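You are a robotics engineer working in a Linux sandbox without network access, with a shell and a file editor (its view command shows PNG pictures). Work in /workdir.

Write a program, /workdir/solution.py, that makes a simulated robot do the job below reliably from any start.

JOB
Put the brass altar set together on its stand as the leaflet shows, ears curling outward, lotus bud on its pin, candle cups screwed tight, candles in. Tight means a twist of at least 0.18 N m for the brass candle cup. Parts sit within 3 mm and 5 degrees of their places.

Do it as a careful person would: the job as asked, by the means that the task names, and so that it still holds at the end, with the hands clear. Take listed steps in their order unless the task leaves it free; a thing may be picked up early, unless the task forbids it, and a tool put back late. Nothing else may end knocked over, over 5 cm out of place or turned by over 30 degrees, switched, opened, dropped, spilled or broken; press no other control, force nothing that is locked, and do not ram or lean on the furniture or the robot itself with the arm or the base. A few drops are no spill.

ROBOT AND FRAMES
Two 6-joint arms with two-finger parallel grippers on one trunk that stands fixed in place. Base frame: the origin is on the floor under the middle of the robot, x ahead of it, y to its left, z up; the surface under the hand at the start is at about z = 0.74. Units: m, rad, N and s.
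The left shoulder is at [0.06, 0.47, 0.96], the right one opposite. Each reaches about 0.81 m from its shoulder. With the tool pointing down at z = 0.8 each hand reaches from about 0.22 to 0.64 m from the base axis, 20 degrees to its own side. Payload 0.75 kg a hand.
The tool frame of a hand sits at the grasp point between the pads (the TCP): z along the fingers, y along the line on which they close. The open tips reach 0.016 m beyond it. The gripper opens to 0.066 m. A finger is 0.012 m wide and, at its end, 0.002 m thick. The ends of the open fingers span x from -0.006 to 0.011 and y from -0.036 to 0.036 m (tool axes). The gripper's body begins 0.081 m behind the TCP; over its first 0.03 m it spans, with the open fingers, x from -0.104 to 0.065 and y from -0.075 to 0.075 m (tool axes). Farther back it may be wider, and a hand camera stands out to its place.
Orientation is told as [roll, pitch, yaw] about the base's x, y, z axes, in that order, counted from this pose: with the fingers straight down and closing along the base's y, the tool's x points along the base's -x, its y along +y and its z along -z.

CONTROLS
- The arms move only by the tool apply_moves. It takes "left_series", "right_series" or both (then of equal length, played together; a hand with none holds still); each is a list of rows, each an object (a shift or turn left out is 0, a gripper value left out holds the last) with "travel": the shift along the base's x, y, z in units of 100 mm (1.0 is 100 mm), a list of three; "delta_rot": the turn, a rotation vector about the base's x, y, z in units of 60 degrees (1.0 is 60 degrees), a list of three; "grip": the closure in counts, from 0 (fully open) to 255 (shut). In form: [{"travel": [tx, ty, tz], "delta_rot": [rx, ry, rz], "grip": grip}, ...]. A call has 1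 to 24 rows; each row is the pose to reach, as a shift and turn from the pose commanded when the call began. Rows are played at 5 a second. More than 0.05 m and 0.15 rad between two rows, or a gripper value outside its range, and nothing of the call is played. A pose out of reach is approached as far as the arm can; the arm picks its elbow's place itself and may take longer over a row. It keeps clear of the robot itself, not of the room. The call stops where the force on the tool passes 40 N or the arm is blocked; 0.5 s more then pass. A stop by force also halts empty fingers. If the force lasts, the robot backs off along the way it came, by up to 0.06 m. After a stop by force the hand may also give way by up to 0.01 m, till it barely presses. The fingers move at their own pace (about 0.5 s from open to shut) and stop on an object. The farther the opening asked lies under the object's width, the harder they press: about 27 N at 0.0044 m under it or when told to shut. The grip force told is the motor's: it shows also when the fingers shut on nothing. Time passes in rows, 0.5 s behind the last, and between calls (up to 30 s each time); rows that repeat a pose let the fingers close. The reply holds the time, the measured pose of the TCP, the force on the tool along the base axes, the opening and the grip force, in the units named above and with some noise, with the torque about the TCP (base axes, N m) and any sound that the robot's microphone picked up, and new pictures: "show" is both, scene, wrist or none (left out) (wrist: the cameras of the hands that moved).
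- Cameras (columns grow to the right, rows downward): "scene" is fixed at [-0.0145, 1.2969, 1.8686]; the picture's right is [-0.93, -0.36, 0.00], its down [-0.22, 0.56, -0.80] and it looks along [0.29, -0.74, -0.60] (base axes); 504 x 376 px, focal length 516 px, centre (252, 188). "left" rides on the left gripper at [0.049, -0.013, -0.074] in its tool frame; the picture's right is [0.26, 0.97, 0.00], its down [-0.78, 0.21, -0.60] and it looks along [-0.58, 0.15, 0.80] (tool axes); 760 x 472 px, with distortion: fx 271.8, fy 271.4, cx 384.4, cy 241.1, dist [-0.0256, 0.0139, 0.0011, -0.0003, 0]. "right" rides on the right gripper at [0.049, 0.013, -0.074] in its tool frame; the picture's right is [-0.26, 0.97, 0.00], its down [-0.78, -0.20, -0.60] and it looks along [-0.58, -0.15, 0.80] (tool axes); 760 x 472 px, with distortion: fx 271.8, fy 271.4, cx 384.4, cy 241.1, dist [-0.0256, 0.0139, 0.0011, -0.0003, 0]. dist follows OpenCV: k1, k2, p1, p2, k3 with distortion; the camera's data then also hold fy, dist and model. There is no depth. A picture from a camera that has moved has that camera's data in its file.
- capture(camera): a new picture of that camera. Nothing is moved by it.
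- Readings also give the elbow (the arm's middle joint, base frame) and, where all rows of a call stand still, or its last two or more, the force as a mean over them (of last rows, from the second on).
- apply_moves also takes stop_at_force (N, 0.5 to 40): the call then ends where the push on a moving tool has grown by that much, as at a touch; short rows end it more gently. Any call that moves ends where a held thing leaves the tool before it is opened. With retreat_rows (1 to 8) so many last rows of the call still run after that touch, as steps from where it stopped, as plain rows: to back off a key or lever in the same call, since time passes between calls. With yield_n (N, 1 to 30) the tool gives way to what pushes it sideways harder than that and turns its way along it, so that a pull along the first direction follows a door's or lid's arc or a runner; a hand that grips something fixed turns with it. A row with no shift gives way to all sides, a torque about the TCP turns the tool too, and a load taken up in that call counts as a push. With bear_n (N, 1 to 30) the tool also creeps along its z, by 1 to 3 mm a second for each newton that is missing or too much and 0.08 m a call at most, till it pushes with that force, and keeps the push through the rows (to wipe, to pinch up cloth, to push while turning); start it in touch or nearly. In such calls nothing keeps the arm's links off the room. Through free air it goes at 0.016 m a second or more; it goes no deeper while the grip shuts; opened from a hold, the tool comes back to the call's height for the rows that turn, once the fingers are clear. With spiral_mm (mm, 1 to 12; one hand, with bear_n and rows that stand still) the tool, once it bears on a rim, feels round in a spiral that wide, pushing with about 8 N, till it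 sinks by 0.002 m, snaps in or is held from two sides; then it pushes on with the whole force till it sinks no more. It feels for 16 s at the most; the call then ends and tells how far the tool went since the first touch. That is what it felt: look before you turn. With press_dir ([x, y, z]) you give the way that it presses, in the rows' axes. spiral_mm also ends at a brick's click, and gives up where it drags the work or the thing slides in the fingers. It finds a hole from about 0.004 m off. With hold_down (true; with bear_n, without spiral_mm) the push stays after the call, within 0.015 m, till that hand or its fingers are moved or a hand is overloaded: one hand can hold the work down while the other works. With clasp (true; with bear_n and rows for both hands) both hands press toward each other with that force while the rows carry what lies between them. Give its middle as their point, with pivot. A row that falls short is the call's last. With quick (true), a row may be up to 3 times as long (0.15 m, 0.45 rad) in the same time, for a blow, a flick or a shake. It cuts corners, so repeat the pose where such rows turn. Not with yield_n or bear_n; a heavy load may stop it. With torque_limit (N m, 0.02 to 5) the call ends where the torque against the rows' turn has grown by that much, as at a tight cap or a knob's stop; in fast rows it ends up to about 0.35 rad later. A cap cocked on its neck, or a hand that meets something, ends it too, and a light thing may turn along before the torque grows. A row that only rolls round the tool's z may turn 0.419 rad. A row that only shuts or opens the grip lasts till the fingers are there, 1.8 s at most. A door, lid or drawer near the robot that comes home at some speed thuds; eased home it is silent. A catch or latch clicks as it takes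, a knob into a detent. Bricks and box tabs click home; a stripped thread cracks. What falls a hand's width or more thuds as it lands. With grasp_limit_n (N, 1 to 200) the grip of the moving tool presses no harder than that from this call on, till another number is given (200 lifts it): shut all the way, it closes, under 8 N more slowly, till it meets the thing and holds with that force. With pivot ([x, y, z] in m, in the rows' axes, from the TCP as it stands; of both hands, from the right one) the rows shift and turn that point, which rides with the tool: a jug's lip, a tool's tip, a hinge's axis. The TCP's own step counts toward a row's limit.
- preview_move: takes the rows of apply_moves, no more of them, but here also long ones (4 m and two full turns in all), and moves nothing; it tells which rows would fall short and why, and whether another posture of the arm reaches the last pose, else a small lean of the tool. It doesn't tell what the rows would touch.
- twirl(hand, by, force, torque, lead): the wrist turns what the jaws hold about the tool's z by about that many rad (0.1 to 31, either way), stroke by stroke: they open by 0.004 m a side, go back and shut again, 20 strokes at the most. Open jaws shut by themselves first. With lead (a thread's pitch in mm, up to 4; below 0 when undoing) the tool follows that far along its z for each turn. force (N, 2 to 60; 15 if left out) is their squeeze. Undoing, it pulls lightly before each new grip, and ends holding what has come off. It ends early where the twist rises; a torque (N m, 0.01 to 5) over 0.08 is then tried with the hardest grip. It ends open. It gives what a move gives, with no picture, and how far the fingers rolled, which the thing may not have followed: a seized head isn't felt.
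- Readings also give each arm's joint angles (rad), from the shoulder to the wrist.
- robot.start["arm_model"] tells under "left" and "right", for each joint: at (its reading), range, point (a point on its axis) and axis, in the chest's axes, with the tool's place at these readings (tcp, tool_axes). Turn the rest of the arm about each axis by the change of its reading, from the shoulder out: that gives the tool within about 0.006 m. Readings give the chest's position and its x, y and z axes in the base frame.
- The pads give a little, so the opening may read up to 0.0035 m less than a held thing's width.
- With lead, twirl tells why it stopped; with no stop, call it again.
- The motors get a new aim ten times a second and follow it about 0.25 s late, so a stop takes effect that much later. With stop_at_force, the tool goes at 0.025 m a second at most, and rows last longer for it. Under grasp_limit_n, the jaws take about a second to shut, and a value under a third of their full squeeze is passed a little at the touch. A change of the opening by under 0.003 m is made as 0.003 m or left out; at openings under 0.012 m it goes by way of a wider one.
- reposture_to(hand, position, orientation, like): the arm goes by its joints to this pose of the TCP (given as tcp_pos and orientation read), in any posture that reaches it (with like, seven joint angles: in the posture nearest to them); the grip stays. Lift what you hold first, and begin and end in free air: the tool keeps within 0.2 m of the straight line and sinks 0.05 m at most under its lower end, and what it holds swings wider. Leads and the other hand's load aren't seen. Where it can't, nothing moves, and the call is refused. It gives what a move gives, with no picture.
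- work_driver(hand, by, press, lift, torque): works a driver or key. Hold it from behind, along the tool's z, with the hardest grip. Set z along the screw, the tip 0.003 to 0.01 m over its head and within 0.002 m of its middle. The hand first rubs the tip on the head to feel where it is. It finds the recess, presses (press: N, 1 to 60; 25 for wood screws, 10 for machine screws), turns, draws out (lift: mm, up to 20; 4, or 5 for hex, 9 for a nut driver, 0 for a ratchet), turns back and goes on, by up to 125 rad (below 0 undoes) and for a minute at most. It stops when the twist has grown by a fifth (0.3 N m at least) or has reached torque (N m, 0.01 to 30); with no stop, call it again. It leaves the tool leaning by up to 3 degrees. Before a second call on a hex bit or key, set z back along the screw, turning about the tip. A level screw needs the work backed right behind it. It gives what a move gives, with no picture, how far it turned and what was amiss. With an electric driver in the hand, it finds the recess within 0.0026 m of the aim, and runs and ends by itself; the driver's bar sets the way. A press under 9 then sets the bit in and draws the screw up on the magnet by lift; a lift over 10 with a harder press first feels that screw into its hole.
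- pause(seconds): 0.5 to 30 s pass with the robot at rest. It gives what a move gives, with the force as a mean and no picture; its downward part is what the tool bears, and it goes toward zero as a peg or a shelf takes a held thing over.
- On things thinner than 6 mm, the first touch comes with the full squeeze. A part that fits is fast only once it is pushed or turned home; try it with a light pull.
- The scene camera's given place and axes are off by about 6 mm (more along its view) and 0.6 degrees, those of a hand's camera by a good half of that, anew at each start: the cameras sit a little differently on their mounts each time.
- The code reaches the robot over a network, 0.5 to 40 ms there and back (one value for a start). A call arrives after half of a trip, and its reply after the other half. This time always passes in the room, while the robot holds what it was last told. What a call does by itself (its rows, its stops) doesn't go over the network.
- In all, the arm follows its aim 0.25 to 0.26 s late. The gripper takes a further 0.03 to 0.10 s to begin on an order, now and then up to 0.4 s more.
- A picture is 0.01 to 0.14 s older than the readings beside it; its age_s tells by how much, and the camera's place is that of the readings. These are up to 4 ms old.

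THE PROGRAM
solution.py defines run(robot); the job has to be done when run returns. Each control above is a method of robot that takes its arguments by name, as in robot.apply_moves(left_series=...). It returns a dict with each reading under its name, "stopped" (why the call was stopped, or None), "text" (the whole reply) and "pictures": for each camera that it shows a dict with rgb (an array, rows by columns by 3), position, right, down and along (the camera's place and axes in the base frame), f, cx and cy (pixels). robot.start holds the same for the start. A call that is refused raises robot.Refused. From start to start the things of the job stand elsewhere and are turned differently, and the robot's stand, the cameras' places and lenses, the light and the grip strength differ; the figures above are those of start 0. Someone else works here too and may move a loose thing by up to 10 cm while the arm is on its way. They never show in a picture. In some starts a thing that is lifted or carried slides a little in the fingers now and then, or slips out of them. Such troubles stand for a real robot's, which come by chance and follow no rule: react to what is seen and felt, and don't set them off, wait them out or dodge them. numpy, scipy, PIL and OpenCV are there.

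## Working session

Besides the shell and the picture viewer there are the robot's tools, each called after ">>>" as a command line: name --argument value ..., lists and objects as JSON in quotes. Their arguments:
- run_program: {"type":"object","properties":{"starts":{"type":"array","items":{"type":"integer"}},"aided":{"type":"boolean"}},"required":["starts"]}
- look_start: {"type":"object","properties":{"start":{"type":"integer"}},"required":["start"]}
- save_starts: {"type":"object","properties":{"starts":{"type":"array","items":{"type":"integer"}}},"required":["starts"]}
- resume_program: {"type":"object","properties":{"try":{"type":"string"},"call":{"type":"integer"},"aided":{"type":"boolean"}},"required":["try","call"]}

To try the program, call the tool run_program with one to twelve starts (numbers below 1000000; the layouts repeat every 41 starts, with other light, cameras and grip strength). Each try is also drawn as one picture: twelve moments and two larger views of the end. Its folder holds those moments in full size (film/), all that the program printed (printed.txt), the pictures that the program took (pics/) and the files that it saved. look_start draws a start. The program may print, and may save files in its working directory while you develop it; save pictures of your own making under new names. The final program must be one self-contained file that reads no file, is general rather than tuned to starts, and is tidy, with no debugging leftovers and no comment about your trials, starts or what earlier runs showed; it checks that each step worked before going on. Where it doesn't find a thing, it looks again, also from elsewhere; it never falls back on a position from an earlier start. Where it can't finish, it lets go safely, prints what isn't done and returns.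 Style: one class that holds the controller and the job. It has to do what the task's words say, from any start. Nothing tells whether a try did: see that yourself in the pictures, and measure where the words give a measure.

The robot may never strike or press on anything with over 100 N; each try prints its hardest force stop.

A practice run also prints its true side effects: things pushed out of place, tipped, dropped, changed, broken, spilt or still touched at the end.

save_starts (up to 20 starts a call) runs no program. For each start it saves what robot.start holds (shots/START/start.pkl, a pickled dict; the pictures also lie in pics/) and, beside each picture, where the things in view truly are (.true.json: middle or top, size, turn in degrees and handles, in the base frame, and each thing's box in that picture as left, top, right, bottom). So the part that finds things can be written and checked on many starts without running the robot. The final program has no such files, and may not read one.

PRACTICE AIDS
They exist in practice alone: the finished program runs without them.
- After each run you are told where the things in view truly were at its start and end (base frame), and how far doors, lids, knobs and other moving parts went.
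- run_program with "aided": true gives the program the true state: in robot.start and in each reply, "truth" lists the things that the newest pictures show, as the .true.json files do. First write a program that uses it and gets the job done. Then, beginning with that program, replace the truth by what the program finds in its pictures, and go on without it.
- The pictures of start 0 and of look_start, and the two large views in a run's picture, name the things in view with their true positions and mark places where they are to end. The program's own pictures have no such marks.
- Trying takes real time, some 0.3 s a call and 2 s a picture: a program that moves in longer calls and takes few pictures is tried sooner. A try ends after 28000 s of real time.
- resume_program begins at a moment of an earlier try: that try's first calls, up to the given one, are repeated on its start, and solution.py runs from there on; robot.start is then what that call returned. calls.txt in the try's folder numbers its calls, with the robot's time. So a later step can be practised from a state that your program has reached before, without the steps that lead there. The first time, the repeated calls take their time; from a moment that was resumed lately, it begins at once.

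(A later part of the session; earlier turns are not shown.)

```bash
cd /workdir; cat > /tmp/tab.py <<'E'
import json,glob,pickle,numpy as np
for s in range(0,20):
    d=pickle.load(open(f'shots/{s}/start.pkl','rb'))
    sc=d['pictures']['scene']
    print('START',s,'scene',sc['position'],sc['f'],sc['rgb'].shape, d['left_tcp_pos'],d['right_tcp_pos'],d['chest position'])
    seen={}
    for f in glob.glob(f'shots/{s}/pics/*.true.json'):
        for t in json.load(open(f))['things']:
            seen[(t['name'],tuple(t['centre']))]=t
    if s<8:
      for k in sorted(seen): 
        t=seen[k]; print('   ',t['name'],t['centre'],t['size'],t['yaw'],t['tilt'],{a:b for a,b in t.items() if a not in('name','centre','size','yaw','tilt','box')})
E
python3 /tmp/tab.py
```

```text
START 0 scene [-0.0145  1.2969  1.8686] 516.5 (376, 504, 3) [0.3349, 0.1109, 1.004] [0.3222, -0.1433, 1.015] [-0.0, -0.0002, 0.9599]
    brass bell piece [0.353, 0.228, 0.755] [0.046, 0.046, 0.03] -74.0 0 {'foot_top_z': [0.74, 0.77]}
    brass bell piece [0.587, -0.522, 0.755] [0.046, 0.046, 0.03] 46.0 0 {'foot_top_z': [0.74, 0.77]}
    brass candle cup [0.401, 0.386, 0.757] [0.029, 0.029, 0.034] 57.0 0 {'foot_top_z': [0.74, 0.774]}
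    brass censer ear [0.382, -0.46, 0.774] [0.036, 0.016, 0.059] -97.0 3 {'foot_top_z': [0.744, 0.804]}
    brass censer ear [0.498, -0.296, 0.748] [0.036, 0.016, 0.059] -154.0 90 {'foot_top_z': [0.74, 0.756]}
    brass censer lid [0.359, -0.05, 0.765] [0.08, 0.054, 0.05] -147.0 0 {'foot_top_z': [0.74, 0.79]}
    brass censer pot [0.374, 0.052, 0.777] [0.114, 0.056, 0.074] -167.0 0 {'foot_top_z': [0.74, 0.814]}
    brass drip pan [0.556, -0.422, 0.747] [0.058, 0.058, 0.015] 161.0 0 {'foot_top_z': [0.74, 0.755]}
    brass drip pan [0.6, 0.219, 0.747] [0.058, 0.058, 0.015] 90.0 0 {'foot_top_z': [0.74, 0.755]}
    brass lotus bud [0.402, -0.176, 0.758] [0.027, 0.027, 0.037] 36.0 0 {'foot_top_z': [0.74, 0.777]}
    brass neck piece [0.459, 0.185, 0.752] [0.024, 0.024, 0.024] -142.0 0 {'foot_top_z': [0.74, 0.764]}
    brass neck piece [0.628, -0.273, 0.752] [0.024, 0.024, 0.024] 147.0 0 {'foot_top_z': [0.74, 0.764]}
    brass vase piece [0.348, 0.143, 0.763] [0.034, 0.034, 0.045] 39.0 0 {'foot_top_z': [0.74, 0.785]}
    brass vase piece [0.646, -0.092, 0.763] [0.034, 0.034, 0.045] -54.0 0 {'foot_top_z': [0.74, 0.785]}
    red altar candle [0.396, -0.341, 0.775] [0.013, 0.013, 0.063] -97.0 0 {'foot_top_z': [0.744, 0.807]}
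    red altar candle [0.401, -0.297, 0.775] [0.013, 0.013, 0.063] -97.0 0 {'foot_top_z': [0.744, 0.807]}
START 1 scene [-0.2117  0.4049  1.4279] 500.8 (376, 504, 3) [0.3263, 0.1338, 1.0126] [0.3685, -0.1951, 1.0338] [0.0002, 0.0, 0.9599]
    brass bell piece [0.553, 0.244, 0.755] [0.046, 0.046, 0.03] -31.0 0 {'foot_top_z': [0.74, 0.77]}
    brass bell piece [0.575, -0.406, 0.755] [0.046, 0.046, 0.03] 80.0 0 {'foot_top_z': [0.74, 0.77]}
    brass candle cup [0.316, 0.063, 0.757] [0.029, 0.029, 0.034] -166.0 0 {'foot_top_z': [0.74, 0.774]}
    brass censer ear [0.262, -0.412, 0.774] [0.036, 0.016, 0.059] -84.0 3 {'foot_top_z': [0.744, 0.804]}
    brass censer ear [0.283, -0.175, 0.748] [0.036, 0.016, 0.059] -76.0 90 {'foot_top_z': [0.74, 0.756]}
    brass censer lid [0.342, -0.045, 0.765] [0.08, 0.054, 0.05] 0.0 0 {'foot_top_z': [0.74, 0.79]}
    brass censer pot [0.295, 0.257, 0.777] [0.114, 0.056, 0.074] -76.0 0 {'foot_top_z': [0.74, 0.814]}
    brass drip pan [0.462, 0.276, 0.747] [0.058, 0.058, 0.015] 14.0 0 {'foot_top_z': [0.74, 0.755]}
    brass drip pan [0.492, -0.437, 0.747] [0.058, 0.058, 0.015] 70.0 0 {'foot_top_z': [0.74, 0.755]}
    brass lotus bud [0.592, -0.153, 0.758] [0.027, 0.027, 0.037] 1.0 0 {'foot_top_z': [0.74, 0.777]}
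    brass neck piece [0.35, -0.133, 0.752] [0.024, 0.024, 0.024] 5.0 0 {'foot_top_z': [0.74, 0.764]}
    brass neck piece [0.588, -0.033, 0.752] [0.024, 0.024, 0.024] -19.0 0 {'foot_top_z': [0.74, 0.764]}
    brass vase piece [0.395, -0.309, 0.763] [0.034, 0.034, 0.045] -50.0 0 {'foot_top_z': [0.74, 0.785]}
    brass vase piece [0.4, 0.201, 0.763] [0.034, 0.034, 0.045] -72.0 0 {'foot_top_z': [0.74, 0.785]}
    red altar candle [0.245, -0.249, 0.775] [0.013, 0.013, 0.063] -84.0 0 {'foot_top_z': [0.744, 0.807]}
    red altar candle [0.249, -0.293, 0.775] [0.013, 0.013, 0.063] -84.0 0 {'foot_top_z': [0.744, 0.807]}
START 2 scene [ 0.0415 -0.6194  1.6089] 376.9 (376, 504, 3) [0.3466, 0.2336, 1.0815] [0.3498, -0.033, 0.9602] [0.0001, -0.0, 0.96]
    brass bell piece [0.235, 0.299, 0.755] [0.046, 0.046, 0.03] 42.0 0 {'foot_top_z': [0.74, 0.77]}
    brass bell piece [0.62, -0.383, 0.755] [0.046, 0.046, 0.03] -94.0 0 {'foot_top_z': [0.74, 0.77]}
    brass candle cup [0.316, 0.414, 0.757] [0.029, 0.029, 0.034] 41.0 0 {'foot_top_z': [0.74, 0.774]}
    brass censer ear [0.236, -0.411, 0.774] [0.036, 0.016, 0.059] -95.0 3 {'foot_top_z': [0.744, 0.804]}
    brass censer ear [0.478, -0.248, 0.748] [0.036, 0.016, 0.059] 104.0 90 {'foot_top_z': [0.74, 0.756]}
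    brass censer lid [0.311, 0.021, 0.765] [0.08, 0.054, 0.05] 103.0 0 {'foot_top_z': [0.74, 0.79]}
    brass censer pot [0.274, 0.175, 0.777] [0.114, 0.056, 0.074] 135.0 0 {'foot_top_z': [0.74, 0.814]}
    brass drip pan [0.386, -0.435, 0.747] [0.058, 0.058, 0.015] 130.0 0 {'foot_top_z': [0.74, 0.755]}
    brass drip pan [0.546, 0.276, 0.747] [0.058, 0.058, 0.015] -118.0 0 {'foot_top_z': [0.74, 0.755]}
    brass lotus bud [0.324, -0.175, 0.758] [0.027, 0.027, 0.037] -79.0 0 {'foot_top_z': [0.74, 0.777]}
    brass neck piece [0.361, 0.344, 0.752] [0.024, 0.024, 0.024] -56.0 0 {'foot_top_z': [0.74, 0.764]}
    brass neck piece [0.526, -0.188, 0.752] [0.024, 0.024, 0.024] -178.0 0 {'foot_top_z': [0.74, 0.764]}
    brass vase piece [0.447, 0.368, 0.763] [0.034, 0.034, 0.045] -84.0 0 {'foot_top_z': [0.74, 0.785]}
    brass vase piece [0.544, -0.308, 0.763] [0.034, 0.034, 0.045] 171.0 0 {'foot_top_z': [0.74, 0.785]}
    red altar candle [0.247, -0.292, 0.775] [0.013, 0.013, 0.063] -95.0 0 {'foot_top_z': [0.744, 0.807]}
    red altar candle [0.251, -0.248, 0.775] [0.013, 0.013, 0.063] -95.0 0 {'foot_top_z': [0.744, 0.807]}
START 3 scene [0.1926 1.0047 1.6618] 516.5 (376, 504, 3) [0.407, 0.3187, 1.0412] [0.2744, -0.0871, 1.0652] [-0.0, 0.0, 0.9602]
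    brass bell piece [0.458, 0.347, 0.755] [0.046, 0.046, 0.03] -43.0 0 {'foot_top_z': [0.74, 0.77]}
    brass candle cup [0.25, 0.288, 0.757] [0.029, 0.029, 0.034] -153.0 0 {'foot_top_z': [0.74, 0.774]}
    brass candle cup [0.344, 0.366, 0.757] [0.029, 0.029, 0.034] -56.0 0 {'foot_top_z': [0.74, 0.774]}
    brass censer ear [0.315, -0.331, 0.774] [0.036, 0.016, 0.059] -90.0 3 {'foot_top_z': [0.744, 0.804]}
    brass censer ear [0.499, -0.287, 0.748] [0.036, 0.016, 0.059] -138.0 90 {'foot_top_z': [0.74, 0.756]}
    brass censer lid [0.511, -0.198, 0.765] [0.08, 0.054, 0.05] -168.0 0 {'foot_top_z': [0.74, 0.79]}
    brass censer pot [0.314, 0.189, 0.777] [0.114, 0.056, 0.074] 4.0 0 {'foot_top_z': [0.74, 0.814]}
    brass drip pan [0.568, 0.311, 0.747] [0.058, 0.058, 0.015] -21.0 0 {'foot_top_z': [0.74, 0.755]}
    brass drip pan [0.682, -0.311, 0.747] [0.058, 0.058, 0.015] -165.0 0 {'foot_top_z': [0.74, 0.755]}
    brass lotus bud [0.375, 0.117, 0.758] [0.027, 0.027, 0.037] -121.0 0 {'foot_top_z': [0.74, 0.777]}
    brass neck piece [0.247, -0.111, 0.752] [0.024, 0.024, 0.024] 49.0 0 {'foot_top_z': [0.74, 0.764]}
    brass neck piece [0.593, 0.071, 0.752] [0.024, 0.024, 0.024] -128.0 0 {'foot_top_z': [0.74, 0.764]}
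    brass vase piece [0.365, -0.086, 0.763] [0.034, 0.034, 0.045] -30.0 0 {'foot_top_z': [0.74, 0.785]}
    brass vase piece [0.6, 0.138, 0.763] [0.034, 0.034, 0.045] -102.0 0 {'foot_top_z': [0.74, 0.785]}
    red altar candle [0.315, -0.212, 0.775] [0.013, 0.013, 0.063] -90.0 0 {'foot_top_z': [0.744, 0.807]}
    red altar candle [0.315, -0.168, 0.775] [0.013, 0.013, 0.063] -90.0 0 {'foot_top_z': [0.744, 0.807]}
START 4 scene [-0.1327  0.9396  2.2744] 516.5 (376, 504, 3) [0.3626, 0.3524, 1.0541] [0.3499, -0.0335, 0.9605] [0.0002, -0.0002, 0.9599]
    brass bell piece [0.447, -0.39, 0.755] [0.046, 0.046, 0.03] -70.0 0 {'foot_top_z': [0.74, 0.77]}
    brass bell piece [0.584, 0.396, 0.755] [0.046, 0.046, 0.03] 36.0 0 {'foot_top_z': [0.74, 0.77]}
    brass candle cup [0.332, 0.348, 0.757] [0.029, 0.029, 0.034] 152.0 0 {'foot_top_z': [0.74, 0.774]}
    brass candle cup [0.448, 0.165, 0.757] [0.029, 0.029, 0.034] -51.0 0 {'foot_top_z': [0.74, 0.774]}
    brass censer ear [0.38, -0.023, 0.748] [0.036, 0.016, 0.059] -112.0 90 {'foot_top_z': [0.74, 0.756]}
    brass censer lid [0.371, 0.086, 0.765] [0.08, 0.054, 0.05] 71.0 0 {'foot_top_z': [0.74, 0.79]}
    brass censer pot [0.429, 0.328, 0.777] [0.114, 0.056, 0.074] -109.0 0 {'foot_top_z': [0.74, 0.814]}
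    brass drip pan [0.664, -0.352, 0.747] [0.058, 0.058, 0.015] 48.0 0 {'foot_top_z': [0.74, 0.755]}
    brass drip pan [0.69, 0.439, 0.747] [0.058, 0.058, 0.015] 176.0 0 {'foot_top_z': [0.74, 0.755]}
    brass lotus bud [0.455, 0.004, 0.758] [0.027, 0.027, 0.037] -31.0 0 {'foot_top_z': [0.74, 0.777]}
    brass neck piece [0.512, 0.348, 0.752] [0.024, 0.024, 0.024] 43.0 0 {'foot_top_z': [0.74, 0.764]}
    brass neck piece [0.593, -0.136, 0.752] [0.024, 0.024, 0.024] -30.0 0 {'foot_top_z': [0.74, 0.764]}
    brass vase piece [0.651, 0.332, 0.763] [0.034, 0.034, 0.045] 96.0 0 {'foot_top_z': [0.74, 0.785]}
    brass vase piece [0.683, -0.231, 0.763] [0.034, 0.034, 0.045] 120.0 0 {'foot_top_z': [0.74, 0.785]}
    red altar candle [0.394, -0.122, 0.775] [0.013, 0.013, 0.063] -70.0 0 {'foot_top_z': [0.744, 0.807]}
    red altar candle [0.409, -0.163, 0.775] [0.013, 0.013, 0.063] -70.0 0 {'foot_top_z': [0.744, 0.807]}
START 5 scene [ 0.1388 -0.8099  1.6558] 381.9 (376, 504, 3) [0.2805, 0.0664, 1.0855] [0.3084, -0.1706, 1.0712] [-0.0002, 0.0, 0.9601]
    brass bell piece [0.355, -0.248, 0.755] [0.046, 0.046, 0.03] 53.0 0 {'foot_top_z': [0.74, 0.77]}
    brass bell piece [0.595, -0.056, 0.755] [0.046, 0.046, 0.03] -57.0 0 {'foot_top_z': [0.74, 0.77]}
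    brass candle cup [0.335, 0.241, 0.757] [0.029, 0.029, 0.034] 36.0 0 {'foot_top_z': [0.74, 0.774]}
    brass censer ear [0.307, -0.514, 0.774] [0.036, 0.016, 0.059] -90.0 3 {'foot_top_z': [0.744, 0.804]}
    brass censer ear [0.443, -0.434, 0.748] [0.036, 0.016, 0.059] 12.0 90 {'foot_top_z': [0.74, 0.756]}
    brass censer lid [0.317, -0.137, 0.765] [0.08, 0.054, 0.05] -54.0 0 {'foot_top_z': [0.74, 0.79]}
    brass censer pot [0.273, -0.017, 0.777] [0.114, 0.056, 0.074] -18.0 0 {'foot_top_z': [0.74, 0.814]}
    brass drip pan [0.326, -0.619, 0.747] [0.058, 0.058, 0.015] -88.0 0 {'foot_top_z': [0.74, 0.755]}
    brass drip pan [0.589, 0.174, 0.747] [0.058, 0.058, 0.015] 159.0 0 {'foot_top_z': [0.74, 0.755]}
    brass lotus bud [0.277, -0.252, 0.758] [0.027, 0.027, 0.037] -64.0 0 {'foot_top_z': [0.74, 0.777]}
    brass neck piece [0.227, -0.236, 0.752] [0.024, 0.024, 0.024] -105.0 0 {'foot_top_z': [0.74, 0.764]}
    brass neck piece [0.375, 0.029, 0.752] [0.024, 0.024, 0.024] 124.0 0 {'foot_top_z': [0.74, 0.764]}
    brass vase piece [0.233, -0.428, 0.763] [0.034, 0.034, 0.045] -116.0 0 {'foot_top_z': [0.74, 0.785]}
    brass vase piece [0.442, 0.118, 0.763] [0.034, 0.034, 0.045] -107.0 0 {'foot_top_z': [0.74, 0.785]}
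    red altar candle [0.306, -0.395, 0.775] [0.013, 0.013, 0.063] -90.0 0 {'foot_top_z': [0.744, 0.807]}
    red altar candle [0.306, -0.351, 0.775] [0.013, 0.013, 0.063] -90.0 0 {'foot_top_z': [0.744, 0.807]}
START 6 scene [0.0602 0.4445 1.6381] 488.0 (376, 504, 3) [0.3414, 0.2409, 1.0782] [0.3344, -0.1093, 0.9937] [-0.0, 0.0001, 0.9599]
    brass bell piece [0.369, 0.08, 0.755] [0.046, 0.046, 0.03] 76.0 0 {'foot_top_z': [0.74, 0.77]}
    brass bell piece [0.498, -0.223, 0.755] [0.046, 0.046, 0.03] 79.0 0 {'foot_top_z': [0.74, 0.77]}
    brass candle cup [0.556, 0.37, 0.757] [0.029, 0.029, 0.034] 67.0 0 {'foot_top_z': [0.74, 0.774]}
    brass censer ear [0.28, -0.11, 0.748] [0.036, 0.016, 0.059] 169.0 90 {'foot_top_z': [0.74, 0.756]}
    brass censer ear [0.304, -0.383, 0.774] [0.036, 0.016, 0.059] -91.0 3 {'foot_top_z': [0.744, 0.804]}
    brass censer lid [0.354, -0.011, 0.765] [0.08, 0.054, 0.05] -60.0 0 {'foot_top_z': [0.74, 0.79]}
    brass censer pot [0.349, 0.317, 0.777] [0.114, 0.056, 0.074] -150.0 0 {'foot_top_z': [0.74, 0.814]}
    brass drip pan [0.511, 0.282, 0.747] [0.058, 0.058, 0.015] 50.0 0 {'foot_top_z': [0.74, 0.755]}
    brass drip pan [0.663, -0.228, 0.747] [0.058, 0.058, 0.015] 168.0 0 {'foot_top_z': [0.74, 0.755]}
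    brass lotus bud [0.327, 0.181, 0.758] [0.027, 0.027, 0.037] 146.0 0 {'foot_top_z': [0.74, 0.777]}
    brass neck piece [0.356, -0.152, 0.752] [0.024, 0.024, 0.024] 93.0 0 {'foot_top_z': [0.74, 0.764]}
    brass neck piece [0.593, -0.025, 0.752] [0.024, 0.024, 0.024] 31.0 0 {'foot_top_z': [0.74, 0.764]}
    brass vase piece [0.217, 0.243, 0.763] [0.034, 0.034, 0.045] 142.0 0 {'foot_top_z': [0.74, 0.785]}
    brass vase piece [0.243, -0.319, 0.763] [0.034, 0.034, 0.045] 19.0 0 {'foot_top_z': [0.74, 0.785]}
    red altar candle [0.306, -0.264, 0.775] [0.013, 0.013, 0.063] -91.0 0 {'foot_top_z': [0.744, 0.807]}
    red altar candle [0.306, -0.22, 0.775] [0.013, 0.013, 0.063] -91.0 0 {'foot_top_z': [0.744, 0.807]}
START 7 scene [-0.2413 -0.6414  1.8832] 516.5 (376, 504, 3) [0.3191, 0.1505, 1.0101] [0.277, -0.0796, 1.0493] [-0.0, -0.0002, 0.96]
    brass bell piece [0.446, -0.431, 0.755] [0.046, 0.046, 0.03] -74.0 0 {'foot_top_z': [0.74, 0.77]}
    brass bell piece [0.586, 0.255, 0.755] [0.046, 0.046, 0.03] 28.0 0 {'foot_top_z': [0.74, 0.77]}
    brass candle cup [0.389, 0.329, 0.757] [0.029, 0.029, 0.034] -55.0 0 {'foot_top_z': [0.74, 0.774]}
    brass censer ear [0.273, -0.202, 0.748] [0.036, 0.016, 0.059] -20.0 90 {'foot_top_z': [0.74, 0.756]}
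    brass censer ear [0.336, -0.451, 0.774] [0.036, 0.016, 0.059] -102.0 3 {'foot_top_z': [0.744, 0.804]}
    brass censer lid [0.327, -0.076, 0.765] [0.08, 0.054, 0.05] -97.0 0 {'foot_top_z': [0.74, 0.79]}
    brass censer pot [0.286, 0.147, 0.777] [0.114, 0.056, 0.074] -109.0 0 {'foot_top_z': [0.74, 0.814]}
    brass drip pan [0.494, 0.291, 0.747] [0.058, 0.058, 0.015] -131.0 0 {'foot_top_z': [0.74, 0.755]}
    brass drip pan [0.52, -0.302, 0.747] [0.058, 0.058, 0.015] 58.0 0 {'foot_top_z': [0.74, 0.755]}
    brass lotus bud [0.337, -0.18, 0.758] [0.027, 0.027, 0.037] -113.0 0 {'foot_top_z': [0.74, 0.777]}
    brass neck piece [0.244, -0.094, 0.752] [0.024, 0.024, 0.024] -145.0 0 {'foot_top_z': [0.74, 0.764]}
    brass neck piece [0.368, 0.158, 0.752] [0.024, 0.024, 0.024] 95.0 0 {'foot_top_z': [0.74, 0.764]}
    brass vase piece [0.239, -0.372, 0.763] [0.034, 0.034, 0.045] -105.0 0 {'foot_top_z': [0.74, 0.785]}
    brass vase piece [0.406, 0.264, 0.763] [0.034, 0.034, 0.045] -108.0 0 {'foot_top_z': [0.74, 0.785]}
    red altar candle [0.361, -0.334, 0.775] [0.013, 0.013, 0.063] -102.0 0 {'foot_top_z': [0.744, 0.807]}
    red altar candle [0.371, -0.291, 0.775] [0.013, 0.013, 0.063] -102.0 0 {'foot_top_z': [0.744, 0.807]}
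START 8 scene [0.0814 0.7068 1.9587] 516.5 (376, 504, 3) [0.3562, 0.2708, 1.0265] [0.3447, -0.0696, 1.0287] [-0.0001, 0.0003, 0.9599]
START 9 scene [-0.5633  1.      1.9653] 516.5 (376, 504, 3) [0.4231, 0.3188, 1.0559] [0.2789, -0.0706, 1.0797] [0.0001, -0.0002, 0.9598]
START 10 scene [0.0078 0.7973 1.8826] 516.5 (376, 504, 3) [0.4367, 0.2708, 1.0136] [0.3934, -0.1354, 0.961] [0.0002, 0.0, 0.9601]
START 11 scene [-0.4453  0.8832  2.0375] 516.5 (376, 504, 3) [0.3344, 0.1122, 1.0463] [0.3263, -0.1321, 1.0104] [-0.0001, 0.0001, 0.9598]
START 12 scene [0.0383 1.0765 1.6222] 516.5 (376, 504, 3) [0.357, 0.3128, 1.0172] [0.3467, -0.0603, 1.0022] [-0.0001, 0.0, 0.96]
START 13 scene [0.0343 0.4665 1.7144] 471.1 (376, 504, 3) [0.376, 0.1802, 1.0038] [0.2766, -0.082, 1.0597] [0.0, -0.0001, 0.9601]
START 14 scene [-0.2626  0.7534  1.6231] 516.5 (376, 504, 3) [0.3252, 0.1364, 1.0264] [0.2653, -0.1125, 1.0737] [0.0001, -0.0001, 0.9602]
START 15 scene [-0.0896  0.957   2.2732] 516.5 (376, 504, 3) [0.3816, 0.259, 1.0131] [0.2796, -0.0716, 1.0869] [0.0002, 0.0, 0.9598]
START 16 scene [-0.5626  1.1499  1.9833] 516.5 (376, 504, 3) [0.3985, 0.4503, 0.9918] [0.2841, 0.0471, 0.959] [0.0002, -0.0002, 0.9601]
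START 17 scene [0.0479 0.562  1.7069] 510.1 (376, 504, 3) [0.3391, 0.2442, 1.0219] [0.3398, -0.0904, 1.0081] [0.0001, -0.0, 0.9599]
START 18 scene [0.1389 0.9872 1.6657] 516.5 (376, 504, 3) [0.3625, 0.2078, 1.0304] [0.3449, -0.0671, 0.9608] [0.0001, 0.0001, 0.9601]
START 19 scene [0.0816 0.8636 1.8368] 516.5 (376, 504, 3) [0.3877, 0.3569, 1.0668] [0.3503, -0.0321, 0.9601] [0.0, -0.0, 0.9601]
```

```bash
cd /workdir; mkdir -p dev/v; cat > dev/mont.py <<'E'
import pickle,numpy as np,cv2,sys
def mont(ims,nc):
    h,w=ims[0].shape[:2]
    while len(ims)%nc: ims.append(np.zeros_like(ims[0]))
    return np.vstack([np.hstack(ims[i:i+nc]) for i in range(0,len(ims),nc)])
if __name__=='__main__':
  for g in range(0,36,12):
    ims=[]
    for s in range(g,g+12):
        d=pickle.load(open(f'shots/{s}/start.pkl','rb'))
        im=d['pictures']['scene']['rgb'][:,:,::-1].copy()
        cv2.putText(im,str(s),(5,25),0,1,(0,0,255),2)
        ims.append(im)
    cv2.imwrite(f'dev/v/scenes{g}.png',mont(ims,4))
E
python3 dev/mont.py
```

```text
(no output)
```

View /workdir/dev/v/scenes0.png

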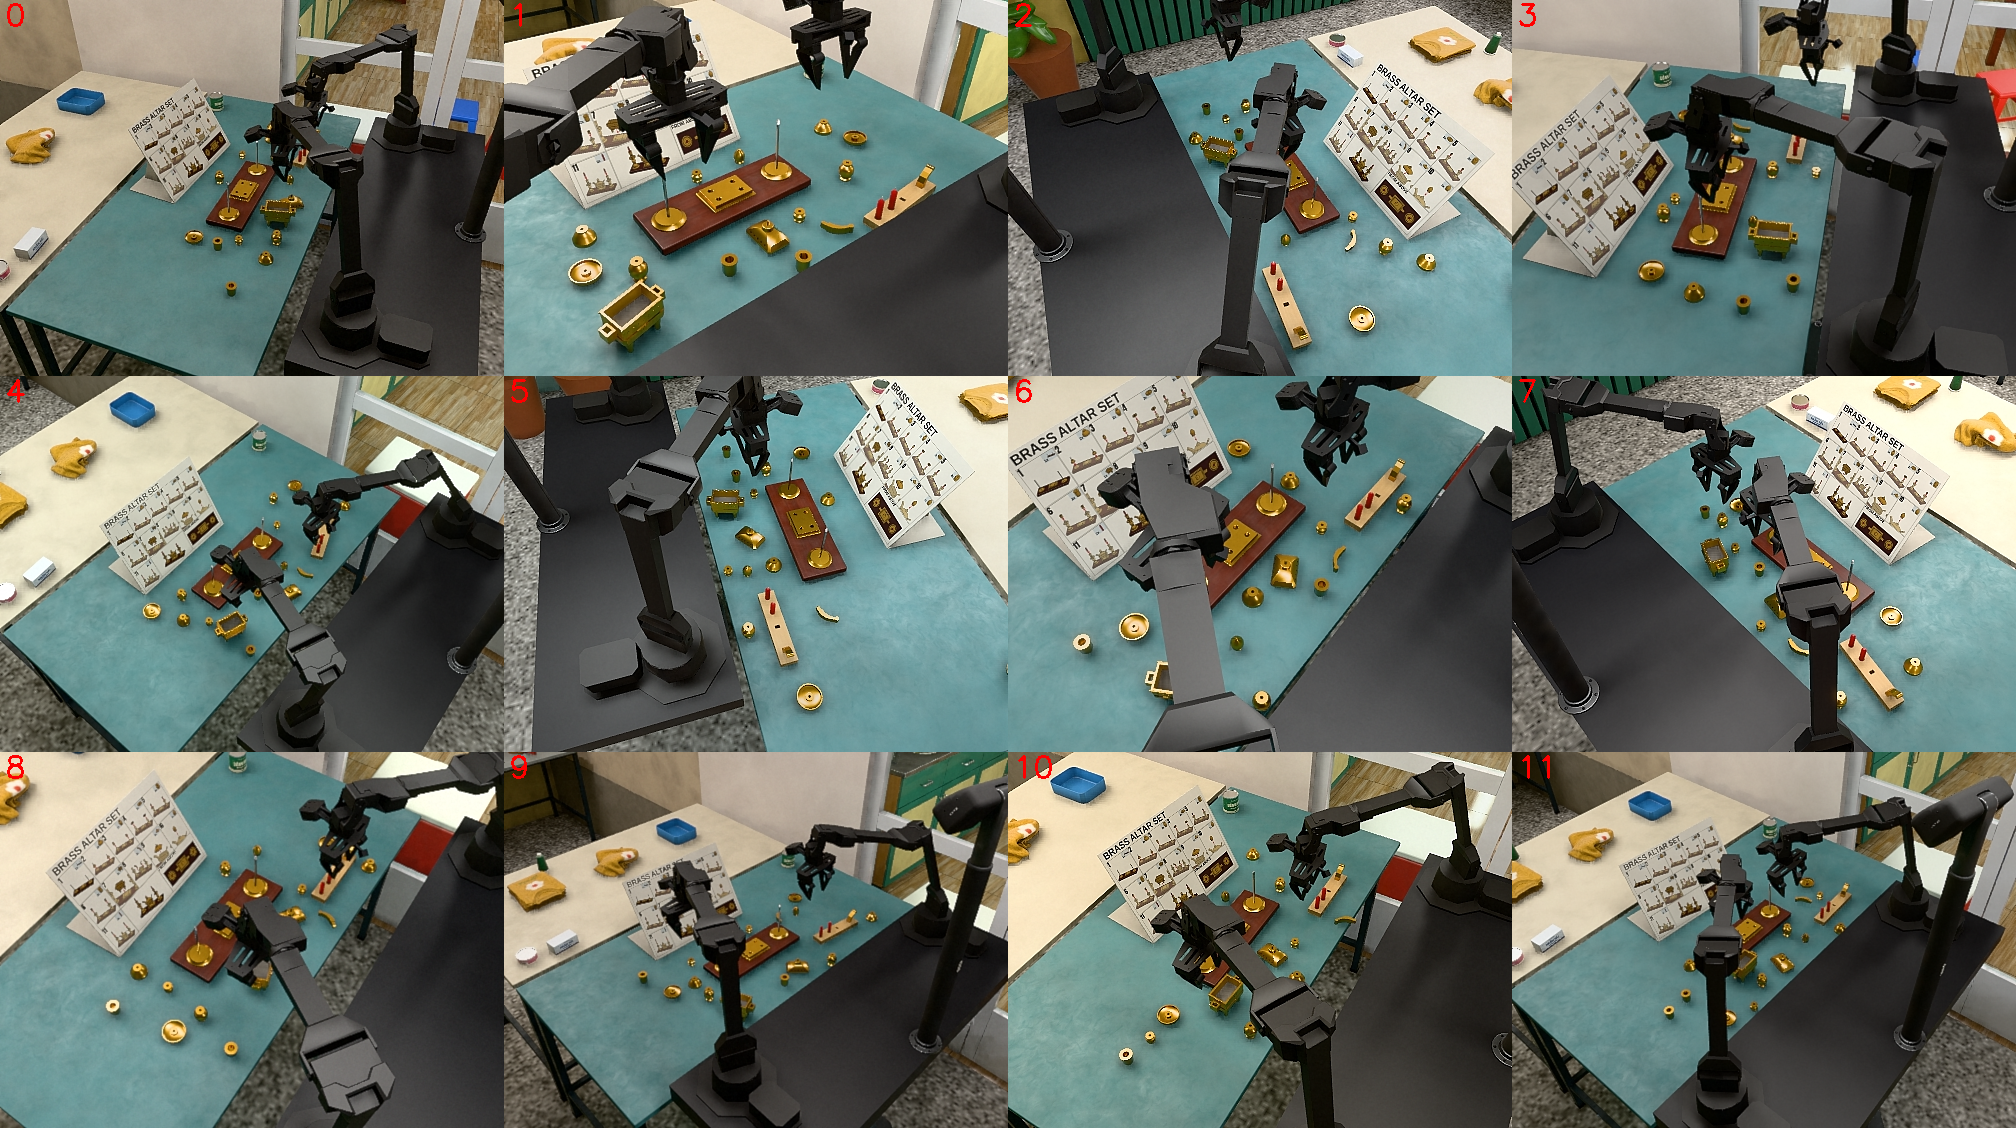

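```bash
cd /workdir; cat > dev/geo.py <<'E'
import numpy as np,cv2,pickle,json
def ray(p,uv):
    uv=np.array(uv,float).reshape(-1,2)
    K=np.array([[p['f'],0,p['cx']],[0,p.get('fy',p['f']),p['cy']],[0,0,1]])
    n=cv2.undistortPoints(uv[:,None],K,np.array(p.get('dist',np.zeros(5)),float))[:,0]
    R=np.array([p['right'],p['down'],p['along']])
    return np.c_[n,np.ones(len(n))]@R
def onz(p,uv,z):
    d=ray(p,uv);o=np.array(p['position'])
    return o+d*((z-o[2])/d[:,2])[:,None]
def proj(p,X):
    X=np.array(X,float).reshape(-1,3)
    R=np.array([p['right'],p['down'],p['along']])
    c=(X-p['position'])@R.T
    K=np.array([[p['f'],0,p['cx']],[0,p.get('fy',p['f']),p['cy']],[0,0,1]])
    return cv2.projectPoints(c,np.zeros(3),np.zeros(3),K,np.array(p.get('dist',np.zeros(5)),float))[0][:,0]
def start(s): return pickle.load(open(f'/workdir/shots/{s}/start.pkl','rb'))
E
cd dev; python3 -c "
from geo import *
d=start(0);p=d['pictures']['scene']
print(onz(p,[(172,205),(228,150)],0.74))
cv2.imwrite('v/a.png',cv2.resize(p['rgb'][60:310,110:340,::-1],None,fx=4,fy=4,interpolation=cv2.INTER_CUBIC))
p=d['pictures']['right']
print(onz(p,[(335,322)],0.745))
"
```

```text
[[ 0.74629652  0.1021002   0.74      ]
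 [ 0.70368549 -0.28856684  0.74      ]]
[[ 0.69208838 -0.34522185  0.745     ]]
```

View /workdir/dev/v/a.png

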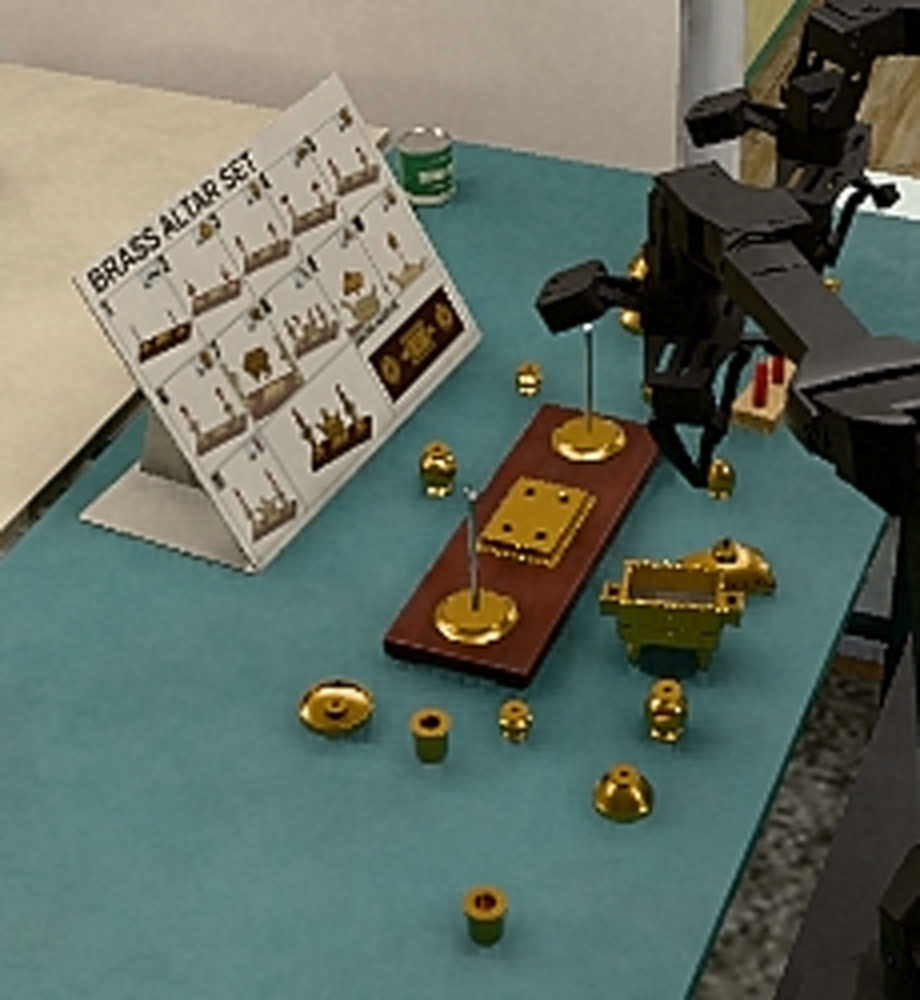

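```bash
cd /workdir; cat > dev/base0.py <<'E'
import numpy as np, cv2, pickle
from scipy.spatial.transform import Rotation as Rot
R0=np.diag([-1.,1,-1])
def rpy(r,p,y): return Rot.from_euler('xyz',[r,p,y]).as_matrix()@R0
def D(r,p,y): return rpy(*np.radians([r,p,y]))
class B:
    def __init__(s,robot):
        s.r=robot; s.st=robot.start; s.log=[]
        s.cmd={h:s.pose(h) for h in('left','right')}
    def pose(s,h):
        return np.array(s.st[h+'_tcp_pos']),rpy(*s.st[h+'_orientation'])
    def go(s,h,p,R=None,grip=None,step=0.04,rstep=0.13,hold=0,**kw):
        p0,Ra=s.cmd[h]; p=np.array(p,float)
        if R is None: R=Ra
        rv=Rot.from_matrix(R@Ra.T).as_rotvec(); dp=p-p0
        n=max(1,int(np.ceil(max(np.linalg.norm(dp)/step,np.linalg.norm(rv)/rstep))))
        k=0
        while k<n:
            m=min(24-hold,n-k)
            rows=[dict(travel=list(dp*i/n*10),delta_rot=list(rv*i/n/(np.pi/3))) for i in list(range(1,m+1))+[m]*hold]
            if grip is not None:
                for r in rows: r['grip']=grip
            s.st=s.r.apply_moves(**{h+'_series':rows},**kw); k+=m
            if s.st['stopped']: print('STOP',s.st['stopped']); break
        s.cmd[h]=(p,R)
        pm,Rm=s.pose(h)
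        print(h,'t',s.st['t'],'cmd',p.round(4),'err',((pm-p)*1000).round(1),np.degrees(Rot.from_matrix(Rm@R.T).as_rotvec()).round(1),'F',s.st[h+'_contact_force'],s.st[h+'_torque'],s.st[h+'_opening'],s.st[h+'_finger_force'])
        return s.st
    def pic(s,c,tag=''):
        o=s.r.capture(camera=c)
        s.log.append(dict(tag=tag,cam=c,pic=o['pictures'][c],st={k:v for k,v in o.items() if k!='pictures'},last={k:v for k,v in s.st.items() if k!='pictures'}))
        return o
    def save(s): pickle.dump(s.log,open('log.pkl','wb'))
E
cat dev/base0.py > solution.py; cat >> solution.py <<'E'
def run(robot):
    b=B(robot)
    print(robot.start.get('truth'))
    b.go('right',[0.33,-0.4,1.05],D(0,0,0))
    b.go('left',[0.5,0.1,1.03],D(0,-40,-10))
    o=b.pic('left'); print(o['text']); print(o.keys())
    for p in ([0.66,0.0,0.97],[0.66,-0.05,0.93]):
        b.go('left',p,D(0,-50,-25)); o=b.pic('left')
    print(b.st['text'])
    b.go('left',[0.4,0.3,1.05],D(0,0,0))
    b.go('right',[0.5,-0.2,1.03],D(0,-40,10))
    for p in ([0.66,-0.2,1.0],[0.69,-0.1,1.0],[0.68,-0.2,0.95],[0.68,-0.1,0.95],[0.66,-0.2,0.90],[0.66,-0.1,0.90]):
        b.go('right',p,D(0,-55,0)); o=b.pic('right')
    b.go('right',[0.5,-0.2,1.03],D(0,-40,10))
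    b.pic('scene')
    b.save()
E
```

```text
(no output)
```

>>> run_program --starts '[0]' --aided true

```text
start 0: the program ran to its end; ended at 20 s after 23 calls; force stops 0; side effects: none; picture: runs/004_start0/film.png
truly, at the start (base frame, m): brass bell piece middle [0.353, 0.228, 0.755], turned -74.0 degrees; brass vase piece middle [0.646, -0.092, 0.763], turned -54.0 degrees; brass drip pan middle [0.6, 0.219, 0.747], turned 90.0 degrees; brass neck piece middle [0.459, 0.185, 0.752], turned -142.0 degrees; red altar candle middle [0.401, -0.297, 0.775], turned -97.0 degrees; brass censer ear middle [0.498, -0.296, 0.748], turned -154.0 degrees; brass bell piece middle [0.587, -0.522, 0.755], turned 46.0 degrees; brass vase piece middle [0.348, 0.143, 0.763], turned 39.0 degrees; brass drip pan middle [0.556, -0.422, 0.747], turned 161.0 degrees; brass neck piece middle [0.628, -0.273, 0.752], turned 147.0 degrees; red altar candle middle [0.396, -0.341, 0.775], turned -97.0 degrees; brass censer ear middle [0.382, -0.46, 0.774], turned -97.0 degrees; brass censer pot middle [0.374, 0.052, 0.777], turned -167.0 degrees; brass censer lid middle [0.359, -0.05, 0.765], turned -147.0 degrees; brass lotus bud middle [0.402, -0.176, 0.758], turned 36.0 degrees; brass candle cup middle [0.401, 0.386, 0.757], turned 57.0 degrees
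truly, at the end (base frame, m): brass bell piece middle [0.353, 0.228, 0.755], turned -74.0 degrees; brass vase piece middle [0.646, -0.092, 0.763], turned -54.0 degrees; brass drip pan middle [0.6, 0.219, 0.747], turned 90.0 degrees; brass neck piece middle [0.459, 0.185, 0.752], turned -142.0 degrees; brass censer ear middle [0.498, -0.296, 0.748], turned -154.0 degrees; brass vase piece middle [0.348, 0.143, 0.763], turned 39.0 degrees; brass neck piece middle [0.628, -0.273, 0.752], turned 147.0 degrees; brass censer ear middle [0.382, -0.46, 0.774], turned -97.0 degrees; brass censer pot middle [0.374, 0.052, 0.777], turned -167.0 degrees; brass censer lid middle [0.359, -0.05, 0.765], turned -147.0 degrees; brass lotus bud middle [0.402, -0.176, 0.758], turned 36.0 degrees; brass candle cup middle [0.401, 0.386, 0.757], turned 57.0 degrees; brass candle cup middle [0.512, 0.231, 0.757], turned 174.0 degrees; rosewood altar stand middle [0.53, -0.04, 0.82], turned -90.0 degrees; pine holder middle [0.391, -0.379, 0.75], turned -97.0 degrees; altar set leaflet middle [0.819, -0.137, 0.873], turned -95.0 degrees
3.2, 0.4, 1.3] [0.04, -0.14, 0.0] 0.066 0.1
left t 3.6 cmd [0.5  0.1  1.03] err [-1.8  2.   3.1] [-0.3  0.6 -0.4] F [-0.5, 0.6, 2.0] [0.0, 0.07, 0.03] 0.066 0.0
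taken
dict_keys(['stopped', 'text', 'taken', 'truth', 'pictures'])
left t 5.4 cmd [0.66 0.   0.97] err [-29.   19.6   3.6] [0.8 2.4 1.8] F [-3.5, 2.9, -0.3] [0.08, 0.07, 0.04] 0.066 0.1
left t 6.2 cmd [ 0.66 -0.05  0.93] err [-28.4  66.4  43.6] [0.4 1.9 1.8] F [-2.1, 2.0, 0.5] [-0.1, -0.07, -0.02] 0.066 0.1
t: 6.2
left_tcp_pos: [0.6316, 0.0164, 0.9736]
left_orientation: [-0.01, -0.84, -0.398]
left_contact_force: [-2.1, 2.0, 0.5]
left_torque: [-0.1, -0.07, -0.02]
left_opening: 0.066
left_finger_force: 0.1
left_joint angles: [0.735, 1.096, 0.0, 0.264, -0.286, 0.99, 0.389]
left_elbow: [0.278, 0.2731, 1.0439]
left hand out of reach, approached as far as the arm can: row 1 (row 1: the arm is stretched; short by 0.027 m and 0.0 rad)
right_tcp_pos: [0.3324, -0.4013, 1.0543]
right_orientation: [0.007, 0.0, 0.002]
right_contact_force: [3.5, 0.9, 1.1]
right_torque: [0.05, -0.14, -0.01]
right_opening: 0.066
right_finger_force: 0.0
right_joint angles: [0.243, -0.258, 0.0, 1.868, 0.007, 1.532, 0.239]
right_elbow: [0.042, -0.4752, 1.2649]
left joints allow a turn about the tool's z of: [3.316, -2.618]
chest position: [-0.0, -0.0002, 0.9599]
chest axes: [[1.0, 0.0, 0.0], [0.0, 1.0, 0.0], [0.0, 0.0, 1.0]]
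left t 9.3 cmd [0.4  0.3  1.05] err [-25.6  60.9  49.5] [1.2 1.5 2. ] F [2.9, -1.6, 2.0] [0.0, -0.1, 0.02] 0.066 0.1
right t 11.2 cmd [ 0.5  -0.2   1.03] err [-5.8 -0.9 -3.4] [-0.1  1.2  0.3] F [-2.9, -2.0, -0.4] [-0.06, 0.11, -0.05] 0.066 0.1
right t 12.7 cmd [ 0.66 -0.2   1.  ] err [-3.2  2.3 -5.7] [-0.2  1.   0.6] F [-4.5, -3.1, -0.5] [-0.05, 0.08, -0.13] 0.066 0.1
right t 13.9 cmd [ 0.69 -0.1   1.  ] err [-5.4 -7.9 -2.6] [-0.   0.1  1. ] F [-4.7, -4.1, -0.5] [0.0, -0.09, 0.05] 0.066 0.0
right t 15.1 cmd [ 0.68 -0.2   0.95] err [ -5.3 -14.7 -25.2] [-0.6  1.9  0.1] F [6.5, 4.2, -0.3] [-0.02, 0.1, -0.11] 0.066 0.0
right t 16.2 cmd [ 0.68 -0.1   0.95] err [-5.2 -7.6 -7.7] [-0.2  0.4  1.2] F [-6.6, -4.3, -0.4] [0.04, -0.06, 0.04] 0.066 0.1
right t 17.3 cmd [ 0.66 -0.2   0.9 ] err [ -4.6 -12.2 -18.6] [-0.3  1.4  0. ] F [4.6, 2.4, -3.4] [-0.06, 0.0, -0.09] 0.066 0.1
right t 18.5 cmd [ 0.66 -0.1   0.9 ] err [ -8.3 -10.5  -6.4] [-0.2  0.4  1.2] F [-4.6, -4.8, 0.1] [0.04, -0.05, 0.11] 0.066 0.1
right t 20.2 cmd [ 0.5  -0.2   1.03] err [  1.6  -9.3 -10.6] [-0.   0.2  0.9] F [3.3, 1.7, -0.7] [0.06, -0.1, 0.06] 0.066 0.1
```

```bash
cd /workdir; ls runs/004_start0 runs/004_start0/*; head -c 3000 runs/004_start0/printed.txt; cat runs/004_start0/calls.txt | head -30; cd dev; python3 -c "
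import pickle,cv2,numpy as np
from mont import mont
L=pickle.load(open('../runs/004_start0/log.pkl','rb'))
ims=[l['pic']['rgb'][::-1,::-1,::-1] for l in L if l['cam']!='scene']
cv2.imwrite('v/a.png',mont(ims,3))
"
```

```text
runs/004_start0/calls.txt
runs/004_start0/film.png
runs/004_start0/log.pkl
runs/004_start0/printed.txt
runs/004_start0/solution.py

runs/004_start0:
calls.txt
film
film.png
log.pkl
pics
printed.txt
solution.py

runs/004_start0/film:
00_0s.png
01_0s.png
02_5s.png
03_5s.png
04_11s.png
05_11s.png
06_16s.png
07_16s.png
08_20s.png
09_20s.png
10_20s.png
11_20s.png

runs/004_start0/pics:
000_left.json
000_left.png
000_right.json
000_right.png
000_scene.json
000_scene.png
003_left.json
003_left.png
006_left.json
006_left.png
008_left.json
008_left.png
013_right.json
013_right.png
015_right.json
015_right.png
017_right.json
017_right.png
020_right.json
020_right.png
022_right.json
022_right.png
024_right.json
024_right.png
026_scene.json
026_scene.png
[{'name': 'brass bell piece', 'centre': [0.353, 0.228, 0.755], 'size': [0.046, 0.046, 0.03], 'yaw': -74.0, 'tilt': 0, 'foot_top_z': [0.74, 0.77]}, {'name': 'brass vase piece', 'centre': [0.646, -0.092, 0.763], 'size': [0.034, 0.034, 0.045], 'yaw': -54.0, 'tilt': 0, 'foot_top_z': [0.74, 0.785]}, {'name': 'brass drip pan', 'centre': [0.6, 0.219, 0.747], 'size': [0.058, 0.058, 0.015], 'yaw': 90.0, 'tilt': 0, 'foot_top_z': [0.74, 0.755]}, {'name': 'brass neck piece', 'centre': [0.459, 0.185, 0.752], 'size': [0.024, 0.024, 0.024], 'yaw': -142.0, 'tilt': 0, 'foot_top_z': [0.74, 0.764]}, {'name': 'red altar candle', 'centre': [0.401, -0.297, 0.775], 'size': [0.013, 0.013, 0.063], 'yaw': -97.0, 'tilt': 0, 'foot_top_z': [0.744, 0.807]}, {'name': 'brass censer ear', 'centre': [0.498, -0.296, 0.748], 'size': [0.036, 0.016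, 0.059], 'yaw': -154.0, 'tilt': 90, 'foot_top_z': [0.74, 0.756]}, {'name': 'brass bell piece', 'centre': [0.587, -0.522, 0.755], 'size': [0.046, 0.046, 0.03], 'yaw': 46.0, 'tilt': 0, 'foot_top_z': [0.74, 0.77]}, {'name': 'brass vase piece', 'centre': [0.348, 0.143, 0.763], 'size': [0.034, 0.034, 0.045], 'yaw': 39.0, 'tilt': 0, 'foot_top_z': [0.74, 0.785]}, {'name': 'brass drip pan', 'centre': [0.556, -0.422, 0.747], 'size': [0.058, 0.058, 0.015], 'yaw': 161.0, 'tilt': 0, 'foot_top_z': [0.74, 0.755]}, {'name': 'brass neck piece', 'centre': [0.628, -0.273, 0.752], 'size': [0.024, 0.024, 0.024], 'yaw': 147.0, 'tilt': 0, 'foot_top_z': [0.74, 0.764]}, {'name': 'red altar candle', 'centre': [0.396, -0.341, 0.775], 'size': [0.013, 0.013, 0.063], 'yaw': -97.0, 'tilt': 0, 'foot_top_z': [0.744, 0.807]}, {'name': 'brass censer ear', 'centre': [0.382, -0.46, 0.774], 'size': [0.036, 0.016, 0.059], 'yaw': -97.0, 'tilt': 3, 'foot_top_z': [0.744, 0.804]}, {'name': 'brass censer pot', 'centre': [0.374, 0.052, 0.777], 'size': [0.114, 0.056, 0.074], 'yaw': -167.0, 'tilt': 0, 'foot_top_z': [0.74, 0.814]}, {'name': 'brass censer lid', 'centre': [0.359, -0.05, 0.765], 'size': [0.08, 0.054, 0.05], 'yaw': -147.0, 'tilt': 0, 'foot_top_z': [0.74, 0.79]}, {'name': 'brass lotus bud', 'centre': [0.402, -0.176, 0.758], 'size': [0.027, 0.027, 0.037], 'yaw': 36.0, 'tilt': 0, 'foot_top_z': [0.74, 0.777]}, {'name': 'brass candle cup', 'centre': [0.401, 0.386, 0.757], 'size': [0.029, 0.029, 0.034], 'yaw': 57.0, 'tilt': 0, 'foot_top_z': [0.74, 0.774]}]
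right t 1.9 cmd [ 0.33 -0.4   1.05] err [ 3.  -1.4  3.5] [0.3 0.  0. ] F [3.2, 0.4, 1.3] [0.04, -0.14, 0.0] 0.066 0.1
left t 3.6 cmd [0.5  0.1  1.03] err [-1.8  2.   3.1] [-0.3  0.6 -0.4] F [-0.5, 0.6, 2.0] [0.0, 0.07, 0.03] 0.066 0.0
taken
dict_keys(['stopped', 'text', 'taken', 'truth', 'pictures'])
left t 5.4 cmd [0.66 0.   0.97] err [-29.   19.6   3.6] [0.8 2.4 1.8] F [-3.5, 2.9, -0.3] [0.08, 0.07, 0.04] 0.066 0.1
left t 6.2 cmd [ 0.66 -0.05  0.93] err [-28.4  66.4  43.6] [0.4 1.9 1.8] F [-2.1, 2.0, 0.5] [-0.1, -0.07, -0.02] 0.066 0.1
t: 6.2
left_tcp_pos: [0.6316, 0.0164, 0.9736]
left_orientation: [-0.01, -0.84, -0.398]
lef1 1.9 s apply_moves
2 3.6 s apply_moves
3 3.6 s capture
4 5.4 s apply_moves
5 5.4 s capture
6 6.2 s apply_moves
7 6.2 s capture
8 9.3 s apply_moves
9 11.2 s apply_moves
10 12.7 s apply_moves
11 12.7 s capture
12 13.9 s apply_moves
13 13.9 s capture
14 15.1 s apply_moves
15 15.1 s capture
16 16.2 s apply_moves
17 16.2 s capture
18 17.3 s apply_moves
19 17.3 s capture
20 18.5 s apply_moves
21 18.5 s capture
22 20.2 s apply_moves
23 20.2 s capture
```

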